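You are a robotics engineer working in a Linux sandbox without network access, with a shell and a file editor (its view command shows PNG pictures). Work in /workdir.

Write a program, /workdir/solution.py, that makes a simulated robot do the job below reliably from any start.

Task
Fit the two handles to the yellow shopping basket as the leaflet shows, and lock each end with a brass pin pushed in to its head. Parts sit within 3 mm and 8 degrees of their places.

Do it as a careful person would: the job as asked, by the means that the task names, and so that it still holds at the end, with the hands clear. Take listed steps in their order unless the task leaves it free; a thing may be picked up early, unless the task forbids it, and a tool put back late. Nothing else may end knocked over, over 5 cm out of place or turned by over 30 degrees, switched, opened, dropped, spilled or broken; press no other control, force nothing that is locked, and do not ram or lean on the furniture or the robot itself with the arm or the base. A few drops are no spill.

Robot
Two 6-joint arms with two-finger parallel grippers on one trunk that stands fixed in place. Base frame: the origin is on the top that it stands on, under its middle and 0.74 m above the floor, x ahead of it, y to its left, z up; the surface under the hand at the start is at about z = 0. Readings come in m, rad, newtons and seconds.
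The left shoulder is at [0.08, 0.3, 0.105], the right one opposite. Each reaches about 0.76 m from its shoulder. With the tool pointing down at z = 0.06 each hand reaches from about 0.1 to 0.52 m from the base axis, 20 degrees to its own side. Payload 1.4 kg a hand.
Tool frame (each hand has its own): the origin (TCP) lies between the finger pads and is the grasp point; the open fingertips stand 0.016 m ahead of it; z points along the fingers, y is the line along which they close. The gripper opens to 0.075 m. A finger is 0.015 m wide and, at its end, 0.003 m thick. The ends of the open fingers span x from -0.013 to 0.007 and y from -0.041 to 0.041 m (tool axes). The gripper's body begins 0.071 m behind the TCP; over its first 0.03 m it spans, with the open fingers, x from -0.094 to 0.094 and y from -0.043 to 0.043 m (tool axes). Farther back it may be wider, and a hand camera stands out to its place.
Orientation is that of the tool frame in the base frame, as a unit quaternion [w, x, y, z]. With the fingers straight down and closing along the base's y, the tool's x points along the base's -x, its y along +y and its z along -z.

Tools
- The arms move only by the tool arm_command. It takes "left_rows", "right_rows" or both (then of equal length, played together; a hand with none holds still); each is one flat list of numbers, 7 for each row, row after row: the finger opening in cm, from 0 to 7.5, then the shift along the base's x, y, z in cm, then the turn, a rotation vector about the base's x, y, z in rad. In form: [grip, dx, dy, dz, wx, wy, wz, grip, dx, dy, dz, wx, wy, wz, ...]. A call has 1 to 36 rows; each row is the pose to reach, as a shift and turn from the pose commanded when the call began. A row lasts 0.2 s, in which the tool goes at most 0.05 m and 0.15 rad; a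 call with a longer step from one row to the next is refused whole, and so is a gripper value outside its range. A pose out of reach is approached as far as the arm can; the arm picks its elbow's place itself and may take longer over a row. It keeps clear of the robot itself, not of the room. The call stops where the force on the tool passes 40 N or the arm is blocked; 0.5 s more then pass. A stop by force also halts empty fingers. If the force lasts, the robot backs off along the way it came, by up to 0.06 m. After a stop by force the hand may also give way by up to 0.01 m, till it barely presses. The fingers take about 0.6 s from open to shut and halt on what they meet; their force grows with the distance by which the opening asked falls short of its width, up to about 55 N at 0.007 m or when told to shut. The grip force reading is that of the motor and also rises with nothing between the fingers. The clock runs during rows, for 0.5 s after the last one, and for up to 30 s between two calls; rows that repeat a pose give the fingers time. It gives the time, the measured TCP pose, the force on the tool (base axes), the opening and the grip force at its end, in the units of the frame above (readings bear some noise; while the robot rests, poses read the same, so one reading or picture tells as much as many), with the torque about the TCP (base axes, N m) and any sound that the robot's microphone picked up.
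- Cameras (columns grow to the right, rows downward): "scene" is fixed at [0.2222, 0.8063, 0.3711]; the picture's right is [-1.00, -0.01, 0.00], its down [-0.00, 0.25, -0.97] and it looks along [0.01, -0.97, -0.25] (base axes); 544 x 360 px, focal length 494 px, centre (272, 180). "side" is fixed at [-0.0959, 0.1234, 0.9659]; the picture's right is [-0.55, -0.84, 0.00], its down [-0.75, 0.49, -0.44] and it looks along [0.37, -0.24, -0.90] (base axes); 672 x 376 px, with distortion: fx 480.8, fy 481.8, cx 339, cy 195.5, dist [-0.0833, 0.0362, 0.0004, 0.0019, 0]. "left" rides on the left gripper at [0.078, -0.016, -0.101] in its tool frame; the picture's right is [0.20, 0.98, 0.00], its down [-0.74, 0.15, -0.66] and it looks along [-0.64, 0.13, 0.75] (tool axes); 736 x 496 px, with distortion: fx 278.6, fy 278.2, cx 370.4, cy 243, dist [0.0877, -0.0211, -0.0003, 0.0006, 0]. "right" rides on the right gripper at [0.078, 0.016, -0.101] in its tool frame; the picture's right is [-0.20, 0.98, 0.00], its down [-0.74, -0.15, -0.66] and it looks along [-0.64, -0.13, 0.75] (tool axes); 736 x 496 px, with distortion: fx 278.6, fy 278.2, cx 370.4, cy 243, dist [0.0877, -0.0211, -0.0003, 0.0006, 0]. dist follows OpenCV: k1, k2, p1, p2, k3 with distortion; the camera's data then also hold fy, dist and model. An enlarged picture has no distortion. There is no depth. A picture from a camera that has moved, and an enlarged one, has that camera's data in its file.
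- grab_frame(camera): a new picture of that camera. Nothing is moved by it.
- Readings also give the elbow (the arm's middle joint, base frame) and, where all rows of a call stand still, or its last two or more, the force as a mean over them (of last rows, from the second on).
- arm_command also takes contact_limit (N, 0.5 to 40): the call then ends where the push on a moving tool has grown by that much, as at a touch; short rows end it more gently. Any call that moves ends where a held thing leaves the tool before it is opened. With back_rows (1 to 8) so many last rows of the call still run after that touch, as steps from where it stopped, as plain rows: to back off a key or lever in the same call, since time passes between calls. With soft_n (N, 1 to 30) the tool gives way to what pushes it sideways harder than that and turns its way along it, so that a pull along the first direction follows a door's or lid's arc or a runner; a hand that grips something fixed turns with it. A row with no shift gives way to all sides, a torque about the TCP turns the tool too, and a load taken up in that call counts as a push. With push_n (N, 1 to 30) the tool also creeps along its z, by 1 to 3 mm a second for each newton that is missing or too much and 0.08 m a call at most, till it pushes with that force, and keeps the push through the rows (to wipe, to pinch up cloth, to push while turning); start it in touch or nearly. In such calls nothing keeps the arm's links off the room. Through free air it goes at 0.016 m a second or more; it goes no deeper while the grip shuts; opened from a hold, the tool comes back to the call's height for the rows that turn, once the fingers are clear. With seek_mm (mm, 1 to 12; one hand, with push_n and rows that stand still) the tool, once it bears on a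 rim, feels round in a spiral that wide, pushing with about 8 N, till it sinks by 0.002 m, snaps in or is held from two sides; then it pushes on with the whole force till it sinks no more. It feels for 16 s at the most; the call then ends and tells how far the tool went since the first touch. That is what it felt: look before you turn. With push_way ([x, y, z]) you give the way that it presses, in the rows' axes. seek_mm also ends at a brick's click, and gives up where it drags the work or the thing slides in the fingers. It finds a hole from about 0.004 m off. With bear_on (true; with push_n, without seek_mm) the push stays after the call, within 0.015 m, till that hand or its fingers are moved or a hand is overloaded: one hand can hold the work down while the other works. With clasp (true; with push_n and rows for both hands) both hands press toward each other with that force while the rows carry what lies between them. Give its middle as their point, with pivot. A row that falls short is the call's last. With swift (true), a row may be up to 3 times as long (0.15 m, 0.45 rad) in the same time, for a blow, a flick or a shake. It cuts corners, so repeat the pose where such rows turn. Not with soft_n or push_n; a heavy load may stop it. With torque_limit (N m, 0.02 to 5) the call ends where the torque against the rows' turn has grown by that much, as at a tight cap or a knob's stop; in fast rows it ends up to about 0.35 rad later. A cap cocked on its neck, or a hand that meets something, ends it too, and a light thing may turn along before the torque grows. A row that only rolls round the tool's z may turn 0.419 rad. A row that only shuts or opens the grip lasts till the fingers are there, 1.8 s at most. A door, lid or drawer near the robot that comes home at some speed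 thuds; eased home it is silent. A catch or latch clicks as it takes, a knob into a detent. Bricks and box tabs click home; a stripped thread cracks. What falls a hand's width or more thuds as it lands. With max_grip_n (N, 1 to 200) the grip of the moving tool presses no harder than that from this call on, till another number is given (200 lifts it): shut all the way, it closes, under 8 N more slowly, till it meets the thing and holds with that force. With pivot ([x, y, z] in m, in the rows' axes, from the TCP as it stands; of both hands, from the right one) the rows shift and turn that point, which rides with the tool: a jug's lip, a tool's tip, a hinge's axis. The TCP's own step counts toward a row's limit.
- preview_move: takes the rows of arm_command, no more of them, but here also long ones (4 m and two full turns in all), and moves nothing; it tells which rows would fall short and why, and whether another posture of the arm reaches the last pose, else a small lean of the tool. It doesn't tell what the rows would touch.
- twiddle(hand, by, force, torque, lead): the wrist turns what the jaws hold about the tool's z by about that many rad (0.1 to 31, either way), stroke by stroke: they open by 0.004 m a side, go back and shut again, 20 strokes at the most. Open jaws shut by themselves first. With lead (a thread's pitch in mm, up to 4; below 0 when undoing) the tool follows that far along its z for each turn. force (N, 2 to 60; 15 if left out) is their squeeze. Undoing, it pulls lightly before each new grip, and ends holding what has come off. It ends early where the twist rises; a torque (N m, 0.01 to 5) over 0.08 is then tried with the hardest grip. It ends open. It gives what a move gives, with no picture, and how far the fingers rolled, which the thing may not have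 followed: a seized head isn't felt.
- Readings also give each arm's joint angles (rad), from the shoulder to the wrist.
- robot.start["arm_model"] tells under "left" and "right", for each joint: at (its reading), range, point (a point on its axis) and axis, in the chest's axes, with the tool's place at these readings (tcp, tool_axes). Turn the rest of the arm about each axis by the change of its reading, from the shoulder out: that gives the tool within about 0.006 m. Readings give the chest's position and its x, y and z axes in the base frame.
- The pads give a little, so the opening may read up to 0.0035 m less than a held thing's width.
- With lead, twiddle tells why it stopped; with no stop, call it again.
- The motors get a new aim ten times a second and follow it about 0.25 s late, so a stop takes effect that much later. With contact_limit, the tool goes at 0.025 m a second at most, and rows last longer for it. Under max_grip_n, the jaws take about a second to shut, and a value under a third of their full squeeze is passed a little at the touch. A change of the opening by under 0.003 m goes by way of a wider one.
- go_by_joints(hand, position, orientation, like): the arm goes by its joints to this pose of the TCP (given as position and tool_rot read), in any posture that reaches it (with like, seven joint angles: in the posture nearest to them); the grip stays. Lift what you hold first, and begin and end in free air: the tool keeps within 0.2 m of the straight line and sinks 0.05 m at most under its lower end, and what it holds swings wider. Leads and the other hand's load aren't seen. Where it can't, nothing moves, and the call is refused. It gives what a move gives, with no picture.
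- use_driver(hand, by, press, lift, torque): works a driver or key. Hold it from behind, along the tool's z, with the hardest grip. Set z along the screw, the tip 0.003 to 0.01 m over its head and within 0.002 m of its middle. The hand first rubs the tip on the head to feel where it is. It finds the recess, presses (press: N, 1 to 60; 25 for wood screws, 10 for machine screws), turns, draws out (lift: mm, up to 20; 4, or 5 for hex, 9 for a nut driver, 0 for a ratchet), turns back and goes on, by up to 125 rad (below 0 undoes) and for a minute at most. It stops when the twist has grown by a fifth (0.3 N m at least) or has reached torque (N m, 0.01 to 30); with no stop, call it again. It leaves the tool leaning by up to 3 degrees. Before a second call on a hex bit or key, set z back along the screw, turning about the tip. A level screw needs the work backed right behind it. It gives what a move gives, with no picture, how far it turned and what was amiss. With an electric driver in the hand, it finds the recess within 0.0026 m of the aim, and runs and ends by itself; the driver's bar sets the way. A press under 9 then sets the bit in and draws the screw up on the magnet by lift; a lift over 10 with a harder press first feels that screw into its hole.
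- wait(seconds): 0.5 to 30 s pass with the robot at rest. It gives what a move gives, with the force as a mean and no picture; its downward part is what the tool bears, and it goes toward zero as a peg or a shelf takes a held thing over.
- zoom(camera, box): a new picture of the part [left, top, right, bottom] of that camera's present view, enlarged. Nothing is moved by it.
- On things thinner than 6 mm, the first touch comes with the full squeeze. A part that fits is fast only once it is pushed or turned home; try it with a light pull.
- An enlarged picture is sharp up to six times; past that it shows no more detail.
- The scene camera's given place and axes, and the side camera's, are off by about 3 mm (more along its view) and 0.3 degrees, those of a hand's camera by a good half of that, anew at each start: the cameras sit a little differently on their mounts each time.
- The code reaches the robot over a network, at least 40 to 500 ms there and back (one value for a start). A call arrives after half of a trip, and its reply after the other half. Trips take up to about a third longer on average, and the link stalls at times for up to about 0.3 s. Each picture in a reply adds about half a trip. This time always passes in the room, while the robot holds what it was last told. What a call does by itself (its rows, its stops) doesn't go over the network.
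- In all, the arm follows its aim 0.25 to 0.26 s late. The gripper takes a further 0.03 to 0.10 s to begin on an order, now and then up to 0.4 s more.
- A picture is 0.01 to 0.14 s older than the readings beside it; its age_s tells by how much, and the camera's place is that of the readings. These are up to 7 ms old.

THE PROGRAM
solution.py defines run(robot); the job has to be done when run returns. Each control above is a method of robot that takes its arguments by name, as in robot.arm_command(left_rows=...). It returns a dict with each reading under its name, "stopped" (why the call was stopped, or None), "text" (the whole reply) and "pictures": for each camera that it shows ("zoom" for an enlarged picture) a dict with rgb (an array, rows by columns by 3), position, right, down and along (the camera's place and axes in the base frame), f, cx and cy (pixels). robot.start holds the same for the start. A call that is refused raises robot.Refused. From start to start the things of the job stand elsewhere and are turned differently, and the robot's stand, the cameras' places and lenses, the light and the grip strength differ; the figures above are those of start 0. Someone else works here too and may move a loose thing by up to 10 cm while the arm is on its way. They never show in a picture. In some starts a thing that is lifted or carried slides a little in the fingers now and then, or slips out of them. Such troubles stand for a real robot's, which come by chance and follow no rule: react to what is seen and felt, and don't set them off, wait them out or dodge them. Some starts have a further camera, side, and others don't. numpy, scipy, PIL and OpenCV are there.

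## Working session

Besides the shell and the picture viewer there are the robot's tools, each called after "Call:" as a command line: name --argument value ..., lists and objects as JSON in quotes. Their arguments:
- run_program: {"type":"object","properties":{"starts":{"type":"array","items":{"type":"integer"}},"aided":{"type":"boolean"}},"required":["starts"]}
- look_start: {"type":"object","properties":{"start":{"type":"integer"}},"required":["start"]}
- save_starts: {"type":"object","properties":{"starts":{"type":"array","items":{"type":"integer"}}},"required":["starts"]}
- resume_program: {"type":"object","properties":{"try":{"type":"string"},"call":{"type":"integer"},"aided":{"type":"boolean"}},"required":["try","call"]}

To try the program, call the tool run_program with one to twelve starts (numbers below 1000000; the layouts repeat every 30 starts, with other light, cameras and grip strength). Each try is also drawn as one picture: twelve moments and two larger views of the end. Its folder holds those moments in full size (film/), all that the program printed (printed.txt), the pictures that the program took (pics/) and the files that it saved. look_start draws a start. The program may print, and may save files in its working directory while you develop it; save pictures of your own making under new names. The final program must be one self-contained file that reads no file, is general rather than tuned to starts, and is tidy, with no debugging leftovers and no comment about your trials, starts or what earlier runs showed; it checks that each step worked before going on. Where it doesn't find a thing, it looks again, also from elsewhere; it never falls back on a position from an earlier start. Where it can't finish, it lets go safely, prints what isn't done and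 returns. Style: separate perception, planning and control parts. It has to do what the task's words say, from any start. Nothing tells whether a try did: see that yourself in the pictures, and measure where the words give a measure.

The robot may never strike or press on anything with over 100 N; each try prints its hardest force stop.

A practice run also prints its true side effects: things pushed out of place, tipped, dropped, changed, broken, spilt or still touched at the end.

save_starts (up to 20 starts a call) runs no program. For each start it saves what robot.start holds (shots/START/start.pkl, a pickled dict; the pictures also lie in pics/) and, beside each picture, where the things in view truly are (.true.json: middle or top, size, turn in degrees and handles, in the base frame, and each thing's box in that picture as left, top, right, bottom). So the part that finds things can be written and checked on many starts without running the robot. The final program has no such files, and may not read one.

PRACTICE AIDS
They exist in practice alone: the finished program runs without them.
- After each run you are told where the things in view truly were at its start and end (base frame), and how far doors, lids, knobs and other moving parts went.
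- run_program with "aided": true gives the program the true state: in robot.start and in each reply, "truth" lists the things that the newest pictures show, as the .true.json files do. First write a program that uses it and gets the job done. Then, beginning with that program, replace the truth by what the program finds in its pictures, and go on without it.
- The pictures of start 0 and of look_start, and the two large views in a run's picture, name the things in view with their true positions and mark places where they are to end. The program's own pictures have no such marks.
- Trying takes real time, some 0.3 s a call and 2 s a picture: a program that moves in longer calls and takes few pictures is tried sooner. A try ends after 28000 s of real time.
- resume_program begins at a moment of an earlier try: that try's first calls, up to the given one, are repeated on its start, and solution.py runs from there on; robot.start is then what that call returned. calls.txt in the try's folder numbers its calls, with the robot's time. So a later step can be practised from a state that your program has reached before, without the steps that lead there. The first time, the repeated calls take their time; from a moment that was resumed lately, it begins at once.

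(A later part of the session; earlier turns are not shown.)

```bash
cd /workdir; cat src/30_picture.py src/32_basket.py src/34_parts.py
```

```text
# =============================================================================
# Perception: pictures
# =============================================================================

class Picture:
    """One picture with its lens and the pose of its camera in base axes."""

    def __init__(self, data, balance=1.0):
        self.rgb = np.asarray(data["rgb"], np.float32) * np.float32(balance)
        self.height, self.width = self.rgb.shape[:2]
        self.focal = np.array([data["f"], data.get("fy", data["f"])], float)
        self.centre = np.array([data["cx"], data["cy"]], float) - 0.5
        self.dist = np.array(data.get("dist", np.zeros(5)), float)
        axes = np.column_stack([data["right"], data["down"], data["along"]])
        self.camera = pose(data["position"], Rotation.from_matrix(axes).as_matrix())
        self.free = np.ones((self.height, self.width), np.float32)

    @property
    def eye(self):
        return self.camera[:3, 3]

    def project(self, points):
        """The pixels of points given in the camera's axes."""
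        depth = points[..., 2]
        x, y = (points[..., i] / np.maximum(depth, 1e-3) for i in (0, 1))
        k1, k2, p1, p2, k3 = self.dist
        r2 = x * x + y * y
        gain = 1 + r2 * (k1 + r2 * (k2 + r2 * k3))
        bent = np.stack([x * gain + 2 * p1 * x * y + p2 * (r2 + 2 * x * x),
                         y * gain + p1 * (r2 + 2 * y * y) + 2 * p2 * x * y], -1)
        bent[(r2 > 3.0) | (depth < 0.01)] = -50.0
        return bent * self.focal + self.centre

    def pixels(self, points):
        """The pixels of points given in base axes."""
        return self.project((np.asarray(points) - self.eye) @ self.camera[:3, :3])

    def shows(self, pixels):
        """Which pixels lie in the picture and are not covered."""
        return sample(self.free, pixels, cv2.BORDER_CONSTANT) > 0.99

    def cover(self, pieces, margin):
        """Marks the pixels of convex pieces (corners in base axes) as covered, with a margin in radians."""
        covered = np.zeros(self.free.shape, np.uint8)
        blend = np.linspace(0, 1, 7)[:, None, None, None]
        for piece in pieces:
            points = carry(inverse(self.camera), (blend * piece[:, None] + (1 - blend) * piece).reshape(-1, 3))
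            points = points[(length(points[:, :2]) < 1.7 * points[:, 2]) & (points[:, 2] > 0.01)]
            if len(points) > 2:
                cv2.fillConvexPoly(covered, cv2.convexHull(np.round(self.project(points)).astype(np.int32)), 1)
        self.free = self.free * (cv2.distanceTransform(1 - covered, cv2.DIST_L2, 3) > margin * self.focal[0])


def sample(image, pixels, border=cv2.BORDER_REPLICATE):
    """The image's values at pixels of any array shape."""
    flat = np.asarray(pixels, np.float32).reshape(-1, 2)
    grid = np.zeros((len(flat) // 1024 + 1, 1024, 2), np.float32)
    grid.reshape(-1, 2)[:len(flat)] = flat
    values = cv2.remap(image, grid, None, cv2.INTER_LINEAR, borderMode=border)
    return values.reshape(-1, *image.shape[2:])[:len(flat)].reshape(*np.shape(pixels)[:-1], *image.shape[2:])


def white_balance(rgb):
    """Gains that make the gripper's body, at the foot of a hand's picture, neutral grey."""
    height, width = rgb.shape[:2]
    grey = np.asarray(rgb[int(0.82 * height):int(0.94 * height), int(0.42 * width):int(0.55 * width)], float).mean((0, 1))
    return np.clip(grey[1] / grey, 0.8, 1.25)


def tint(rgb):
    """Redness and blueness; shade hardly changes them."""
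    logs = np.log(np.asarray(rgb, np.float32) + 14)
    return logs[..., [0, 2]] - logs[..., 1:2]


def ramp(values, none, full):
    return np.clip((values - none) / (full - none), 0, 1)


def handle_colour(rgb):
    red, blue = np.moveaxis(tint(rgb), -1, 0)
    return ramp(red + 0.12 * blue, 0.15, 0.23) * ramp(red, 0.56, 0.48) * ramp(blue + red, -0.42, -0.3)


def brass_colour(rgb):
    red, blue = np.moveaxis(tint(rgb), -1, 0)
    return ramp(blue + 1.2 * np.abs(red - 0.02), -0.2, -0.36) * ramp(red, -0.12, -0.04)


def table_colour(rgb):
    red, blue = np.moveaxis(tint(rgb), -1, 0)
    return ramp(np.hypot(red + 0.21, blue + 0.19), 0.17, 0.11)


# =============================================================================
# Perception: fitting a model's edges to pictures
# =============================================================================

@dataclass
class Matches:
    """Model points, each with the line in the picture on which it was found."""
    picture: Picture
    points: np.ndarray
    pixels: np.ndarray
    normals: np.ndarray
    tolerance: float = 1.0
    tried: int = 0

    def misses(self, frame):
        """Distances from the lines, in units of the tolerance."""
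        return np.sum((self.picture.pixels(carry(frame, self.points)) - self.pixels) * self.normals, -1) / self.tolerance


@dataclass
class Fit:
    """A pose in base axes, how well its six parts are known, and how well the model agreed."""
    frame: np.ndarray
    information: np.ndarray = field(default_factory=lambda: np.zeros((6, 6)))
    likeness: float = 0.0
    edges: int = 0


def edge_normals(picture, frame, points, tangents, outward):
    """Pixels of edge points, the edges' normals in the picture, and pixels per metre across them."""
    pixels, along, across = (picture.pixels(carry(frame, points + 1e-4 * step)) for step in (0, tangents, outward))
    normals = unit(along - pixels)[:, ::-1] * (1, -1)
    scale = np.sum((across - pixels) * normals, -1) / 1e-4
    return pixels, normals * np.sign(scale)[:, None], np.abs(scale)


def profiles(picture, pixels, normals, reach, stride=1.0):
    """Colours along each normal, out to so many strides, smoothed along the edge."""
    steps = stride * np.arange(-reach, reach + 1)[None, :, None]
    line = pixels[:, None] + steps * normals[:, None]
    sideways = stride * (normals[:, ::-1] * (1, -1))[:, None]
    return sum(sample(picture.rgb, line + shift * sideways) for shift in (-1, 0, 1)) / 3


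def sides(values, width):
    """Means of the values just before and just after each place of a profile."""
    total = np.cumsum(np.concatenate([0 * values[:, :1], values], 1), 1)
    count = values.shape[1]
    before = total[:, width:count - width] - total[:, :count - 2 * width]
    after = total[:, 2 * width + 1:] - total[:, width + 1:count - width + 1]
    return before / width, after / width


def halfway(colours, index, span=2):
    """Where between samples the colour has gone half the way from one side to the other."""
    window = np.take_along_axis(colours, (index[:, None] + np.arange(-span, span + 1))[..., None], 1)
    change = window[:, -1] - window[:, 0]
    share = np.einsum("nkc,nc->nk", window - window[:, :1], change) / np.maximum(np.sum(change ** 2, -1), 1)[:, None]
    return index + span - (np.clip(share, 0, 1).sum(1) - 0.5)


def solve_pose(frame, matches, guess, spread):
    """The pose that puts the model points on their lines; it leans on the guess by the six spreads."""
    prior = np.diag(1 / np.square(spread)) if np.ndim(spread) == 1 else np.linalg.inv(spread)
    for _ in range(4):
        misses = np.concatenate([m.misses(frame) for m in matches])
        slopes = np.column_stack([np.concatenate([m.misses(frame @ nudge(1e-5 * step)) for m in matches]) - misses
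                                  for step in np.eye(6)]) / 1e-5
        weights = 1 / (1 + misses ** 2) ** 2
        information = slopes.T @ (slopes * weights[:, None]) + prior
        frame = frame @ nudge(-np.linalg.solve(information, slopes.T @ (weights * misses) + prior @ six(inverse(guess) @ frame)))
    return frame, information


def match_outline(model, picture, frame, reach):
    """Looks, within the reach (m) of each point of the model's outline, for where its colour ends."""
    points, tangents, outward = model.outline(carry(inverse(frame), picture.eye))
    pixels, normals, _ = edge_normals(picture, frame, points, tangents, outward)
    use = picture.shows(pixels)
    points, pixels, normals = points[use], pixels[use], normals[use]
    if not use.any():
        return Matches(picture, points, pixels, normals)
    scale = picture.focal[0] / np.median(length(carry(frame, points) - picture.eye))
    stride = max(1.0, reach * scale / 12, 0.2 * MM * scale)
    far = int(np.ceil(max(reach * scale / stride, 2)))
    colours = profiles(picture, pixels, normals, far + 3, stride)
    inside, outside = sides(model.colour(colours), 3)
    before, after = sides(np.log(colours[:, 1:-1] + 14), 2)
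    sharp = np.minimum(length(after - before), 0.6)
    score = (inside - 0.8 * outside) * (0.2 + sharp) * (1 - 0.3 * (np.arange(-far, far + 1) / far) ** 2)
    places = pixels + normals * stride * (halfway(colours, score.argmax(1) + 3) - far - 3)[:, None]
    found = (score.max(1) > 0.12) & picture.shows(places)
    return Matches(picture, points[found], places[found], normals[found],
                   max(0.6, 0.25 * MM * scale, 0.4 * reach * scale), int(use.sum()))


def fit_outline(model, pictures, guess, spread, reaches, start=None):
    """Fits a model of one colour to pictures, with ever shorter reach."""
    frame = guess if start is None else start
    for reach in reaches:
        found = [match_outline(model, picture, frame, reach) for picture in pictures]
        if sum(len(m.points) for m in found) < 8:
            return Fit(guess)
        frame, information = solve_pose(frame, found, guess, spread)
    edges = sum(int(np.sum(np.abs(m.misses(frame)) < 1.5)) for m in found)
    return Fit(frame, information, edges / sum(m.tried for m in found), edges)

# =============================================================================
# Perception: the basket
# =============================================================================

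class Weave:
    """The basket's straps as a model: coloured cells and the edges between them."""

    def __init__(self):
        self.cells, self.normals, runs, self.colours, under = map(np.array, zip(*weave_cells()))
        edges = []
        for cell, normal, run, top, below in zip(self.cells, self.normals, runs, self.colours, under):
            for side, shift in itertools.product((-1, 1), (-3.5 * MM, 3.5 * MM)):
                outward = side * np.cross(normal, run)
                beyond = cell + PITCH * outward
                on_basket = (np.abs(beyond[:2]) < BASKET_HALF + 3 * MM).all() and 0 < beyond[2] < BASKET_HEIGHT - 3 * MM
                if top != below and on_basket and (cell[2] < 4 * PITCH or outward[2] <= 0):
                    edges.append((cell + STRAP / 2 * outward + shift * run, normal, run, outward, top, below))
        self.points, self.edge_normals, self.tangents, self.outward, inner, outer = map(np.array, zip(*edges))
        self.steps = tint(COLOURS)[outer] - tint(COLOURS)[inner]

    @staticmethod
    def visible(points, normals, eye, sockets=True):
        """Which points of the weave an eye at that place in the basket's frame sees."""
        sight = eye - points
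        facing = np.sum(sight * normals, -1) > 0.2 * length(sight)
        inner = np.sum(points[:, :2] * normals[:, :2], -1) <= 0
        at_rim = points[:, :2] + sight[..., :2] * ((BASKET_HEIGHT - points[:, 2]) / np.maximum(sight[..., 2], 1e-6))[..., None]
        seen = facing & (~inner | (np.abs(at_rim) < BASKET_HALF).all(-1))
        for low, high in socket_boxes() if sockets else ():
            ends = (np.array([low - MM, high + MM])[:, None] - points) / np.where(sight == 0, 1e-9, sight)
            enter, leave = ends.min(0).max(-1), ends.max(0).min(-1)
            seen &= (enter > leave) | (leave < 0)
        return seen

    def match(self, picture, frame, reach):
        """Looks for each strap edge within the reach (m) of where the pose puts it."""
        eye = carry(inverse(frame), picture.eye)
        pixels, normals, scale = edge_normals(picture, frame, self.points, self.tangents, self.outward)
        use = self.visible(self.points, self.edge_normals, eye) & picture.shows(pixels) & (scale * STRAP > 4)
        pixels, normals, scale, steps = pixels[use], normals[use], scale[use], self.steps[use]
        if not use.any():
            return Matches(picture, self.points[use], pixels, normals)
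        limits = np.clip(reach * scale, 1.5, 40)
        far = int(np.ceil(limits.max()))
        colours = profiles(picture, pixels, normals, far + 2)
        before, after = sides(tint(colours), 2)
        change = after - before
        strength = np.einsum("nkc,nc->nk", change, steps) / np.sum(steps ** 2, -1)[:, None]
        offsets = np.abs(np.arange(-far, far + 1)) / limits[:, None]
        fits = (strength * length(steps)[:, None] > 0.9 * length(change)) & (offsets <= 1)
        score = np.where(fits, strength * (1 - 0.3 * offsets ** 2), 0)
        places = pixels + normals * (halfway(colours, score.argmax(1) + 2) - far - 2)[:, None]
        found = (score.max(1) > 0.3) & picture.shows(places)
        return Matches(picture, self.points[use][found], places[found], normals[found],
                       max(0.7, 0.4 * reach * picture.focal[0] / length(eye)), int(use.sum()))

    def likeness(self, picture, tints, frames, sockets=False):
        """For each pose, how well the picture's colours agree with the weave's (at most 1), and how many cells show."""
        frames = inverse(picture.camera) @ frames
        rotations, origins = frames[:, :3, :3], frames[:, None, :3, 3]
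        eyes = -origins @ rotations
        pixels = picture.project(self.cells @ rotations.transpose(0, 2, 1) + origins)
        seen = self.visible(self.cells, self.normals, eyes[0] if sockets else eyes, sockets) & picture.shows(pixels)
        weights = seen[..., None] / np.maximum(seen.sum(-1), 1)[:, None, None]
        observed, expected = sample(tints, pixels), tint(COLOURS)[self.colours][None]
        observed, expected = (values - np.sum(values * weights, 1, keepdims=True) for values in (observed, expected))
        both, first, second = (np.sum(weights * a * b, (1, 2))
                               for a, b in ((observed, expected), (observed, observed), (expected, expected)))
        return both / np.sqrt(np.maximum(first, 0.25 * second) * second + 1e-9), seen.sum(-1)


WEAVE_MODEL = Weave()
LOOSE = np.array([0.03, 0.03, 0.03, 0.15, 0.15, 0.15])


def is_basket(fit):
    return fit.likeness > 0.72 and fit.edges >= 50


def fit_basket(picture, guess, reaches=(8 * MM, 6 * MM, 4 * MM, 2.5 * MM, 1.5 * MM)):
    """The basket's pose, from a guess that is within about half a strap."""
    frame = guess
    for reach in reaches:
        found = WEAVE_MODEL.match(picture, frame, reach)
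        if len(found.points) < 12:
            return Fit(guess)
        frame, information = solve_pose(frame, [found], guess, LOOSE)
    likeness, _ = WEAVE_MODEL.likeness(picture, tint(picture.rgb), frame[None], sockets=True)
    return Fit(frame, information, float(likeness[0]), int(np.sum(np.abs(found.misses(frame)) < 1.4)))


def search_basket(picture, frames, tries=12):
    """The best fit that can be reached from any of many rough poses."""
    blur = 3.5 * MM * picture.focal[0] / np.median(length(frames[:, :3, 3] - picture.eye))
    tints = cv2.GaussianBlur(tint(picture.rgb), (0, 0), blur)
    scores = []
    for batch in np.array_split(frames, len(frames) // 400 + 1):
        likeness, cells = WEAVE_MODEL.likeness(picture, tints, batch)
        scores.append(likeness * np.sqrt(cells))
    scores = np.concatenate(scores)
    corners = np.array([(0.1, 0, 0.05), (-0.1, 0, 0.05)]) @ frames[:, :3, :3].transpose(0, 2, 1) + frames[:, None, :3, 3]
    best = Fit(frames[0])
    for _ in range(tries):
        index = scores.argmax()
        fit = fit_basket(picture, frames[index])
        if fit.likeness ** 2 * fit.edges > best.likeness ** 2 * best.edges:
            best = fit
        if is_basket(best) and best.likeness > 0.88:
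            break
        scores[length(corners - corners[index]).max(1) < 12 * MM] = -np.inf
    return best


def basket_candidates(picture):
    """Poses of a basket that stands on the table wherever the picture shows much yellow."""
    tints = tint(picture.rgb)
    yellow = ((tints[..., 1] < -1.0) & (np.abs(tints[..., 0] - 0.2) < 0.35)) * picture.free
    grid = np.array([(x, y, 0.04) for x in np.arange(0.05, 0.5, 0.007) for y in np.arange(-0.35, 0.35, 0.007)])
    ring = np.array(list(itertools.product(np.linspace(-0.07, 0.07, 9), np.linspace(-0.07, 0.07, 9), [0])))
    density = sample(cv2.blur(yellow, (7, 7)), picture.pixels(grid[:, None] + ring), cv2.BORDER_CONSTANT).mean(1)
    places = grid[np.argsort(-density)[:330]]
    spins = np.array([upright(0, 0, yaw) for yaw in np.radians(np.arange(0, 360, 5))])
    return (np.array([pose((x, y, 0)) for x, y, _ in places])[:, None] @ spins).reshape(-1, 4, 4)


def poses_about(picture, frame):
    """The pose as it would seem if the camera were turned by some degrees."""
    tilts = np.radians(np.arange(-6, 6.1, 1))
    return np.array([picture.camera @ nudge([0, 0, 0, a, b, 0]) @ inverse(picture.camera) @ frame for a in tilts for b in tilts])


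# =============================================================================
# Perception: handles and pins
# =============================================================================

class HandleShape:
    """A flat arch. Origin: midway between the ends of its legs; x across the legs, z up."""

    colour = staticmethod(handle_colour)

    def __init__(self):
        edges = []
        for sign, rim in itertools.product((-1, 1), (-1, 1)):
            x = sign * (SOCKET_X + rim * LEG_WIDTH / 2)
            edges += [((x, 0, z), (sign * rim, 0, 0), HANDLE_THICKNESS) for z in np.arange(9 * MM, ARCH_Z, 3 * MM)]
            for angle in np.arange(0.04, np.pi / 2, 0.08):
                out = np.array([sign * np.cos(angle), 0, np.sin(angle)])
                edges.append((abs(x) * out + ARCH_Z * EZ, rim * out, HANDLE_THICKNESS))
            edges += [((sign * SOCKET_X + rim * x, 0, 0), -EZ, 3.5 * MM) for x in np.array([0.7, 2.1, 3.5]) * MM]
        self.points, self.normals, self.thickness = map(np.array, zip(*edges))

    def outline(self, eye):
        """Points, tangents and outward directions of the outline that an eye at that place sees.

        A face seen at a grazing angle mirrors its surroundings and so counts as lying outside.
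        """
        sight = unit(eye - self.points)
        rim = np.sum(self.normals * sight, -1)
        parts = []
        for face in (-1, 1):
            flat = face * sight[:, 1]
            use = (np.maximum(rim, flat) > 0.25) & (np.minimum(rim, flat) < 0.14)
            parts.append((self.points[use] + face * self.thickness[use, None] / 2 * EY,
                          np.cross(self.normals[use], EY), unit(self.normals[use] + face * EY)))
        return [np.concatenate(column) for column in zip(*parts)]


class PinShape:
    """A round pin. Origin: the middle of its head; x points to its tip."""

    colour = staticmethod(brass_colour)
    # Corners of its profile: place along x, and radius.
    PROFILE = np.array([(-HEAD_HALF, 0), (-HEAD_HALF, HEAD_RADIUS - 0.6 * MM), (-HEAD_HALF + 0.6 * MM, HEAD_RADIUS),
                        (HEAD_HALF, HEAD_RADIUS), (HEAD_HALF + 1e-6, SHANK_RADIUS), (PIN_TIP - 2.5 * MM, SHANK_RADIUS),
                        (PIN_TIP, 0.8 * MM)])

    def outline(self, eye):
        """Points, tangents and outward directions of the outline that an eye at that place sees."""
        toward = unit(eye * (0, 1, 1))
        aside = np.cross(EX, toward)
        edges = []
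        for (low, radius), (high, _) in self.PROFILE[2:4], self.PROFILE[4:6]:
            sine = radius / max(length(eye[1:]), 1.1 * radius)
            for out in (sine * toward + sign * np.sqrt(1 - sine ** 2) * aside for sign in (-1, 1)):
                edges += [(x * EX + radius * out, EX, out) for x in np.arange(low + 0.8 * MM, high - 0.4 * MM, 0.9 * MM)]
        for index, facing, count in ((1, -1, 36), (2, -1, 36), (3, 1, 36), (5, 1, 16), (6, 1, 8)):
            x, radius = self.PROFILE[index]
            for angle in np.arange(count) * 2 * np.pi / count:
                out = np.cos(angle) * toward + np.sin(angle) * aside
                edges.append((x * EX + radius * out, np.cross(EX, out), unit(facing * EX + out)))
        points, tangents, outward = map(np.array, zip(*edges))
        sight = unit(points - eye)
        across = unit(np.cross(sight, tangents))
        across *= np.sign(np.sum(across * outward, -1))[:, None]
        rays = (points + 0.08 * MM * across)[:, None] + np.arange(-32, 32, 0.25)[:, None] * MM * sight[:, None]
        free = (length(rays[..., 1:]) > np.interp(rays[..., 0], *self.PROFILE[1:].T, left=-1, right=-1)).all(1)
        return points[free], tangents[free], across[free]


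HANDLE, PIN = HandleShape(), PinShape()
```

```bash
cd /workdir; cat src/50_kinematics.py src/52_paths.py src/55_calibration.py
```

```text
# =============================================================================
# Planning: the arms' geometry
# =============================================================================

SIDES = {"left": 1.0, "right": -1.0}
# Joints: azimuth, shoulder, elbow, wrist pitch, wrist lean, roll.
JOINT_LOW = np.array([-2.0, -1.536, 0.035, -1.536, -1.536, -2.059])
JOINT_HIGH = np.array([2.0, 2.059, 3.054, 1.536, 1.536, 2.059])
UPPER_ARM, FOREARM, WRIST_DROP = 0.264, np.array([0.245, 0, 0.06]), 0.074
WRIST_TO_TCP = np.array([0.044, 0, 0.1662])
FINGERS_DOWN = np.diag([-1.0, 1.0, -1.0])
JOINT_OFFSETS = np.array([(0, 0, 0), (0.02, 0, 0.105), (0, 0, UPPER_ARM), FOREARM, (0, 0, -WRIST_DROP), (0, 0, 0)])
JOINT_AXES = (2, 1, 1, 1, 0, 2)
JOINT_ZEROS = np.array([0, 0, np.pi / 2, np.pi / 2, 0, 0])


def arm_base(side):
    return np.array([0.06, 0.3 * side, 0.0])


def link_frames(side, joints):
    """Frames of the six links and of the tool, for joint angles of any array shape."""
    angles = np.asarray(joints) - JOINT_ZEROS
    frame = np.broadcast_to(pose(arm_base(side)), (*angles.shape[:-1], 4, 4))
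    frames = []
    for index, axis in enumerate(JOINT_AXES):
        step = np.tile(pose(JOINT_OFFSETS[index]), (*angles.shape[:-1], 1, 1))
        a, b = (axis + 1) % 3, (axis + 2) % 3
        step[..., a, a] = step[..., b, b] = np.cos(angles[..., index])
        step[..., b, a] = np.sin(angles[..., index])
        step[..., a, b] = -step[..., b, a]
        frame = frame @ step
        frames.append(frame)
    return [*frames, frame @ pose(FINGERS_DOWN @ WRIST_TO_TCP, FINGERS_DOWN)]


def tool_frame(side, joints):
    return link_frames(side, joints)[-1]


def joints_for(side, tools):
    """Joint angles, elbow up, for tool poses of any array shape; not a number where out of reach."""
    wrist = tools[..., :3, 3] - tools[..., :3, :3] @ WRIST_TO_TCP - arm_base(side)
    azimuth = np.arctan2(wrist[..., 1], wrist[..., 0])
    rows = tools[..., :3, :3] @ FINGERS_DOWN
    cos, sin = np.cos(azimuth)[..., None], np.sin(azimuth)[..., None]
    ahead, aside = cos * rows[..., 0, :] + sin * rows[..., 1, :], cos * rows[..., 1, :] - sin * rows[..., 0, :]
    lean = -np.arcsin(np.clip(aside[..., 2], -1, 1))
    pitch, roll = np.arctan2(ahead[..., 2], rows[..., 2, 2]), np.arctan2(aside[..., 0], aside[..., 1])
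    out = length(wrist[..., :2]) - JOINT_OFFSETS[1, 0] + WRIST_DROP * np.sin(pitch)
    up = wrist[..., 2] - JOINT_OFFSETS[1, 2] + WRIST_DROP * np.cos(pitch)
    span = np.hypot(out, up)
    spread = (UPPER_ARM ** 2 + span ** 2 - FOREARM @ FOREARM) / (2 * UPPER_ARM * span)
    shoulder = np.arctan2(out, up) - np.arccos(np.where(np.abs(spread) < 0.99, spread, np.nan))
    rise = np.arctan2(up - UPPER_ARM * np.cos(shoulder), out - UPPER_ARM * np.sin(shoulder))
    elbow = np.arctan2(FOREARM[2], FOREARM[0]) - rise - shoulder + np.pi / 2
    return np.stack([azimuth, shoulder, elbow, pitch + np.pi - shoulder - elbow, lean, roll], -1)


def joint_room(joints):
    """The smallest distance of any joint from its end; below zero where out of reach."""
    return np.nan_to_num(np.minimum(joints - JOINT_LOW, JOINT_HIGH - joints).min(-1), nan=-1.0)


def hull_points(pieces, spacing):
    """Points along all lines between the corners of each convex piece, thinned to about the spacing."""
    blend = np.linspace(0, 1, 21)[:, None, None, None]
    cloud = np.concatenate([(blend * piece[:, None] + (1 - blend) * piece).reshape(-1, 3) for piece in pieces])
    kept, gaps = [], np.full(len(cloud), np.inf)
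    for point in np.concatenate(pieces):
        if len(kept) == 0 or length(np.array(kept) - point).min() > 2 * MM:
            kept.append(point)
            gaps = np.minimum(gaps, length(cloud - point))
    while gaps.max() > spacing:
        kept.append(cloud[gaps.argmax()])
        gaps = np.minimum(gaps, length(cloud - kept[-1]))
    return np.array(kept)


def beads(start, end, count, radius):
    return np.c_[np.linspace(start, end, count), np.full(count, radius)]


FINGER_POINTS = np.r_[hull_points(FINGER_PIECES[:1], 6 * MM), hull_points([*FINGER_PIECES[1:], CARRIAGE], 14 * MM)]
PALM_POINTS = hull_points([PALM], 18 * MM)
# Balls (x, y, z, radius) that fill each link, by the link's index.
LINK_BALLS = {1: beads((0, 0, 0.03), (0, 0, UPPER_ARM), 6, 0.042),
              2: beads((0.04, 0, 0.06), FOREARM, 6, 0.037),
              3: np.r_[beads((0.035, 0, -0.025), (0.055, 0, -0.074), 2, 0.035), beads((0.07, 0, -0.074), 0, 1, 0.033)]}


def hand_balls(side, gap):
    """Balls that make up the hand, in tool axes: fingers first."""
    finger = FINGER_POINTS + gap / 2 * EY
    camera = (0.086, -0.0176 * side, -0.11)
    return np.r_[np.c_[np.r_[finger, finger * (1, -1, 1), PALM_POINTS], np.zeros(2 * len(finger) + len(PALM_POINTS))],
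                 beads((-0.044, 0, -0.11), (-0.044, 0, -0.185), 4, 0.032), beads((-0.08, 0, -0.105), 0, 1, 0.022),
                 beads((-0.005, 0, -0.11), camera, 9, 0.007), beads(camera, 0, 1, 0.019)]


def placed(frames, balls):
    """Balls given in the frames (N, 4, 4), in base axes: (N, M, 4)."""
    centres = balls[:, :3] @ frames[:, :3, :3].transpose(0, 2, 1) + frames[:, None, :3, 3]
    return np.concatenate([centres, np.broadcast_to(balls[:, 3:], (*centres.shape[:2], 1))], -1)


# =============================================================================
# Planning: room to move
# =============================================================================

@dataclass
class Box:
    frame: np.ndarray
    half: np.ndarray

    def distance(self, points):
        beyond = np.abs((points - self.frame[:3, 3]) @ self.frame[:3, :3]) - self.half
        return length(np.maximum(beyond, 0)) + np.minimum(beyond.max(-1), 0)


def box_between(frame, low, high):
    low, high = np.array(low, float), np.array(high, float)
    return Box(frame @ pose((low + high) / 2), np.abs(high - low) / 2)


def box_along(start, end, half_width):
    start, end = np.array(start, float), np.array(end, float)
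    along = unit(end - start)
    across = unit(np.cross(along, EX if abs(along[0]) < 0.9 else EY))
    return Box(pose((start + end) / 2, np.c_[along, across, np.cross(along, across)]),
               np.array([length(end - start) / 2, half_width, half_width]))


def basket_boxes(frame):
    x, y = BASKET_HALF + 2.5 * MM
    walls = [((-x, side * y, 0), (x, side * (y - 5 * MM), BASKET_HEIGHT)) for side in (-1, 1)]
    walls += [((side * x, -y, 0), (side * (x - 5 * MM), y, BASKET_HEIGHT)) for side in (-1, 1)]
    return [box_between(frame, *ends) for ends in [*walls, *socket_boxes()]]


def robot_boxes():
    """The post and the arms' feet."""
    feet = [box_between(pose(arm_base(side)), (-0.045, -0.04, 0), (0.05, 0.04, 0.14)) for side in (-1, 1)]
    plates = [box_between(pose(arm_base(side)), (-0.037, -0.1, 0), (0.037, 0.1, 0.006)) for side in (-1, 1)]
    post = [box_between(upright(0, 0, yaw), (-0.046, -0.028, 0), (0.046, 0.028, 0.09)) for yaw in np.radians([0, 60, 120])]
    return [*feet, *plates, *post, box_along((0, 0, 0.05), (-0.17, 0, 0.55), 0.025)]


def arm_boxes(side, joints, gap):
    """A resting arm as an obstacle for the other one."""
    frames = link_frames(side, joints)
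    shoulder, elbow, wrist, hand = (frames[index][:3, 3] for index in (1, 2, 3, 4))
    wide = max(0.045, gap / 2 + 0.027)
    tool = frames[-1]
    return [box_along(shoulder, elbow, 0.04), box_along(carry(frames[2], (0, 0, 0.05)), wrist, 0.038),
            box_between(frames[3], (-0.035, -0.036, -0.105), (0.1, 0.036, 0.035)),
            box_along(hand, carry(tool, (-0.044, 0, -0.08)), 0.032),
            box_between(tool, (-0.095, -wide, -0.12), (0.008, wide, -0.03)),
            box_between(tool, (-0.052, -gap / 2 - 0.017, -0.03), (0.006, gap / 2 + 0.017, 0.016)),
            box_along(carry(tool, (0, 0, -0.11)), carry(tool, (0.105, -0.02 * side, -0.11)), 0.018)]


@dataclass
class Space:
    """What one arm has to keep clear of, with its opening and the balls of what it carries."""
    side: float
    boxes: list
    gap: float
    load: np.ndarray = field(default_factory=lambda: np.zeros((0, 4)))

    def room(self, joints, enough=0.03, near_tips=0.0):
        """The distance to the nearest obstacle for each set of joint angles, up to enough.

        Fingertips and what they hold are guided by sight, so near_tips is credited to them.
        """
        joints = np.atleast_2d(joints)
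        result = np.full(len(joints), -1.0)
        valid = np.flatnonzero(joint_room(joints) > 0)
        for chunk in np.array_split(valid, len(valid) // 200 + 1) if len(valid) else ():
            result[chunk] = self._room(joints[chunk], enough, near_tips)
        return result

    def _room(self, joints, enough, near_tips):
        frames = link_frames(self.side, joints)
        hand = hand_balls(self.side, self.gap)
        hand[:, 3] -= near_tips * np.clip(1.3 - length(hand[:, [0, 2]]) / 0.06, 0, 1)
        hand = placed(frames[-1], np.r_[hand, self.load - (0, 0, 0, near_tips)])
        upper, fore, wrist = (placed(frames[index], balls) for index, balls in LINK_BALLS.items())
        balls = np.concatenate([hand, wrist, fore, upper[:, 2:]], 1)
        room = np.minimum(enough, (balls[..., 2] - balls[..., 3]).min(1))
        coarse = hand[:, ::3]
        for link in (upper, fore[:, :5]):
            apart = length(coarse[:, :, None, :3] - link[:, None, :, :3]) - coarse[:, :, None, 3] - link[:, None, :, 3]
            room = np.minimum(room, apart.min((1, 2)))
        centres = np.ascontiguousarray(balls[..., :3], np.float32)
        for box in self.boxes:
            span = np.abs(box.frame[:3, :3]) @ box.half + enough
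            rows, columns = np.nonzero(np.abs(centres[..., 2] - box.frame[2, 3]) < span[2] + balls[0, :, 3])
            near = (np.abs(centres[rows, columns, :2] - box.frame[:2, 3]) < span[:2] + balls[0, columns, 3:]).all(-1)
            rows, columns = rows[near], columns[near]
            np.minimum.at(room, rows, box.distance(centres[rows, columns]) - balls[0, columns, 3])
        return room

    def joints(self, tools):
        return joints_for(self.side, tools)

    def passable(self, start, end, margin):
        count = int(np.abs((end - start) * JOINT_LEVERS).sum() / 0.012) + 2
        way = np.linspace(start, end, count)
        return all(self.room(part, margin).min() >= margin for part in (way[::5], way))

    def path(self, start, goal, margin, rng):
        """Corners of a free way through joint space, or None."""
        margin = min(margin, self.room([start, goal], margin).min() - 1.5 * MM)
        if self.passable(start, goal, margin):
            return [start, goal]
        trees = [[(start, None)], [(goal, None)]]
        for attempt in range(500):
            grown, other = trees[attempt % 2], trees[1 - attempt % 2]
            near = start + rng.random() * (goal - start)
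            aim = near + rng.normal(size=6) * (0.3, 0.35, 0.35, 0.4, 0.4, 0.5) - (0, 0.15, 0.35, 0.1, 0, 0)
            aim = np.clip(aim, JOINT_LOW + 0.08, JOINT_HIGH - 0.08)
            if self.room(aim, margin)[0] < margin or not self._link(grown, aim, margin) or not self._link(other, aim, margin):
                continue
            halves = [self._branch(tree) for tree in trees]
            return self._shortened(halves[0][::-1] + halves[1][1:], margin)
        return None

    def _link(self, tree, aim, margin):
        order = np.argsort([length((node - aim) * JOINT_LEVERS) for node, _ in tree])
        for index in order[:2]:
            if self.passable(tree[index][0], aim, margin):
                tree.append((aim, index))
                return True
        return False

    @staticmethod
    def _branch(tree):
        index, nodes = len(tree) - 1, []
        while index is not None:
            node, index = tree[index]
            nodes.append(node)
        return nodes

    def _shortened(self, corners, margin):
        for index in range(len(corners) - 2, 0, -1):
            before, corner, after = corners[index - 1:index + 2]
            if self.passable(before, after, margin):
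                del corners[index]
                continue
            closer = (before + after) / 4 + corner / 2
            if self.passable(before, closer, margin) and self.passable(closer, after, margin):
                corners[index] = closer
        return corners


JOINT_LEVERS = np.array([0.35, 0.35, 0.3, 0.22, 0.16, 0.11])


def between(start, end, count):
    """Poses on the straight line from one pose to another, both included."""
    spin = rotvec(end @ inverse(start))
    return np.array([pose(start[:3, 3] + share * (end[:3, 3] - start[:3, 3]), turn(share * spin) @ start[:3, :3])
                     for share in np.linspace(0, 1, count + 1)])


def camera_poses(eye, target):
    """Camera poses at the eye that look at the target, at every roll."""
    along = unit(np.array(target, float) - eye)
    right = unit(np.cross(along, EX if abs(along[0]) < 0.9 else EY))
    base = np.c_[right, np.cross(along, right), along]
    return np.array([pose(eye, base @ turn(roll * EZ)) for roll in np.radians(np.arange(0, 360, 10))])



# =============================================================================
# Perception: where the hands truly are
# =============================================================================

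class Calibration:
    """A Kalman filter over both arms' errors and the basket's place, fed by sights of the basket.

    Per arm: joint offsets, passing joint errors (play and sag), the foot's tilt and the camera's seat.
    """

    OFFSET, PASSING, FOOT, SEAT, SIZE = slice(0, 6), slice(6, 12), slice(12, 15), slice(15, 21), 21
    PASSING_SPREAD = np.radians([0.18, 0.15, 0.15, 0.25, 0.2, 0.2])
    SPREAD = np.r_[np.radians([1.2, 0.8, 0.8, 1.2, 2.0, 2.0]), PASSING_SPREAD, np.radians([0.3, 0.3, 0.01]),
                   np.full(3, 1.3 * MM), np.radians([0.15, 0.15, 0.15])]
    BASKET = slice(2 * SIZE, 2 * SIZE + 3)

    def __init__(self):
        self.state = np.zeros(2 * self.SIZE + 3)
        self.covariance = np.diag(np.r_[self.SPREAD, self.SPREAD, np.ones(3)] ** 2)

    def _of(self, side):
        return slice(0, self.SIZE) if side > 0 else slice(self.SIZE, 2 * self.SIZE)

    def _foot(self, side, errors):
        return pose(arm_base(side), turn(errors[self.FOOT])) @ pose(-arm_base(side))

    def true_tool(self, side, joints, state=None):
        errors = (self.state if state is None else state)[self._of(side)]
        return self._foot(side, errors) @ tool_frame(side, joints + errors[self.OFFSET] + errors[self.PASSING])

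    def read_tools(self, side, tools):
        """The poses to command so that the tool truly comes to these."""
        errors = self.state[self._of(side)]
        joints = joints_for(side, inverse(self._foot(side, errors)) @ tools)
        return tool_frame(side, joints - errors[self.OFFSET] - errors[self.PASSING])

    def seat(self, side, state=None):
        return nudge((self.state if state is None else state)[self._of(side)][self.SEAT])

    @property
    def basket(self):
        return upright(*self.state[self.BASKET])

    def moved(self, side, travel):
        """Passing errors fade as the joints travel."""
        keep = np.exp(-np.minimum(np.abs(travel) / 0.01, 0.3) - np.abs(travel).sum() / 1.5)
        index = np.arange(len(self.state))[self._of(side)][self.PASSING]
        self.state[index] *= keep
        self.covariance[index] *= keep[:, None]
        self.covariance[:, index] *= keep
        self.covariance[index, index] += (1 - keep ** 2) * self.PASSING_SPREAD ** 2

    def basket_moved(self, frame):
        """Forgets where the basket stood and starts again from that pose."""
        self.state[self.BASKET] = (*frame[:2, 3], yaw_of(frame))
        self.covariance[self.BASKET] = self.covariance[:, self.BASKET] = 0
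        self.covariance[self.BASKET, self.BASKET] = np.diag([0.05, 0.05, 0.3]) ** 2

    def sight(self, side, joints, mount, seen, information, limit=40.0):
        """Learns from the standing basket's pose in the camera's axes. Tells whether it agreed with what was known."""
        def miss(state):
            camera = self.true_tool(side, joints, state) @ mount @ self.seat(side, state)
            return six(inverse(camera @ seen) @ upright(*state[self.BASKET]))

        noise = 3 * np.linalg.inv(information) + np.diag(np.r_[np.full(3, 0.15 * MM), np.full(3, 0.001)] ** 2)
        used = np.r_[np.arange(len(self.state))[self._of(side)], np.arange(len(self.state))[self.BASKET]]
        state, slopes = self.state, np.zeros((6, len(self.state)))
        for _ in range(2):
            here = miss(state)
            for index in used:
                slopes[:, index] = (miss(state + 1e-5 * (np.arange(len(state)) == index)) - here) / 1e-5
            surprise = slopes @ (state - self.state) - here
            weight = np.linalg.inv(slopes @ self.covariance @ slopes.T + noise)
            gain = self.covariance @ slopes.T @ weight
            state = self.state + gain @ surprise
        self.surprise = surprise @ weight @ surprise
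        if self.surprise > limit:
            return False
        self.state, self.covariance = state, self.covariance - gain @ slopes @ self.covariance
        self.covariance = (self.covariance + self.covariance.T) / 2
        return True
```

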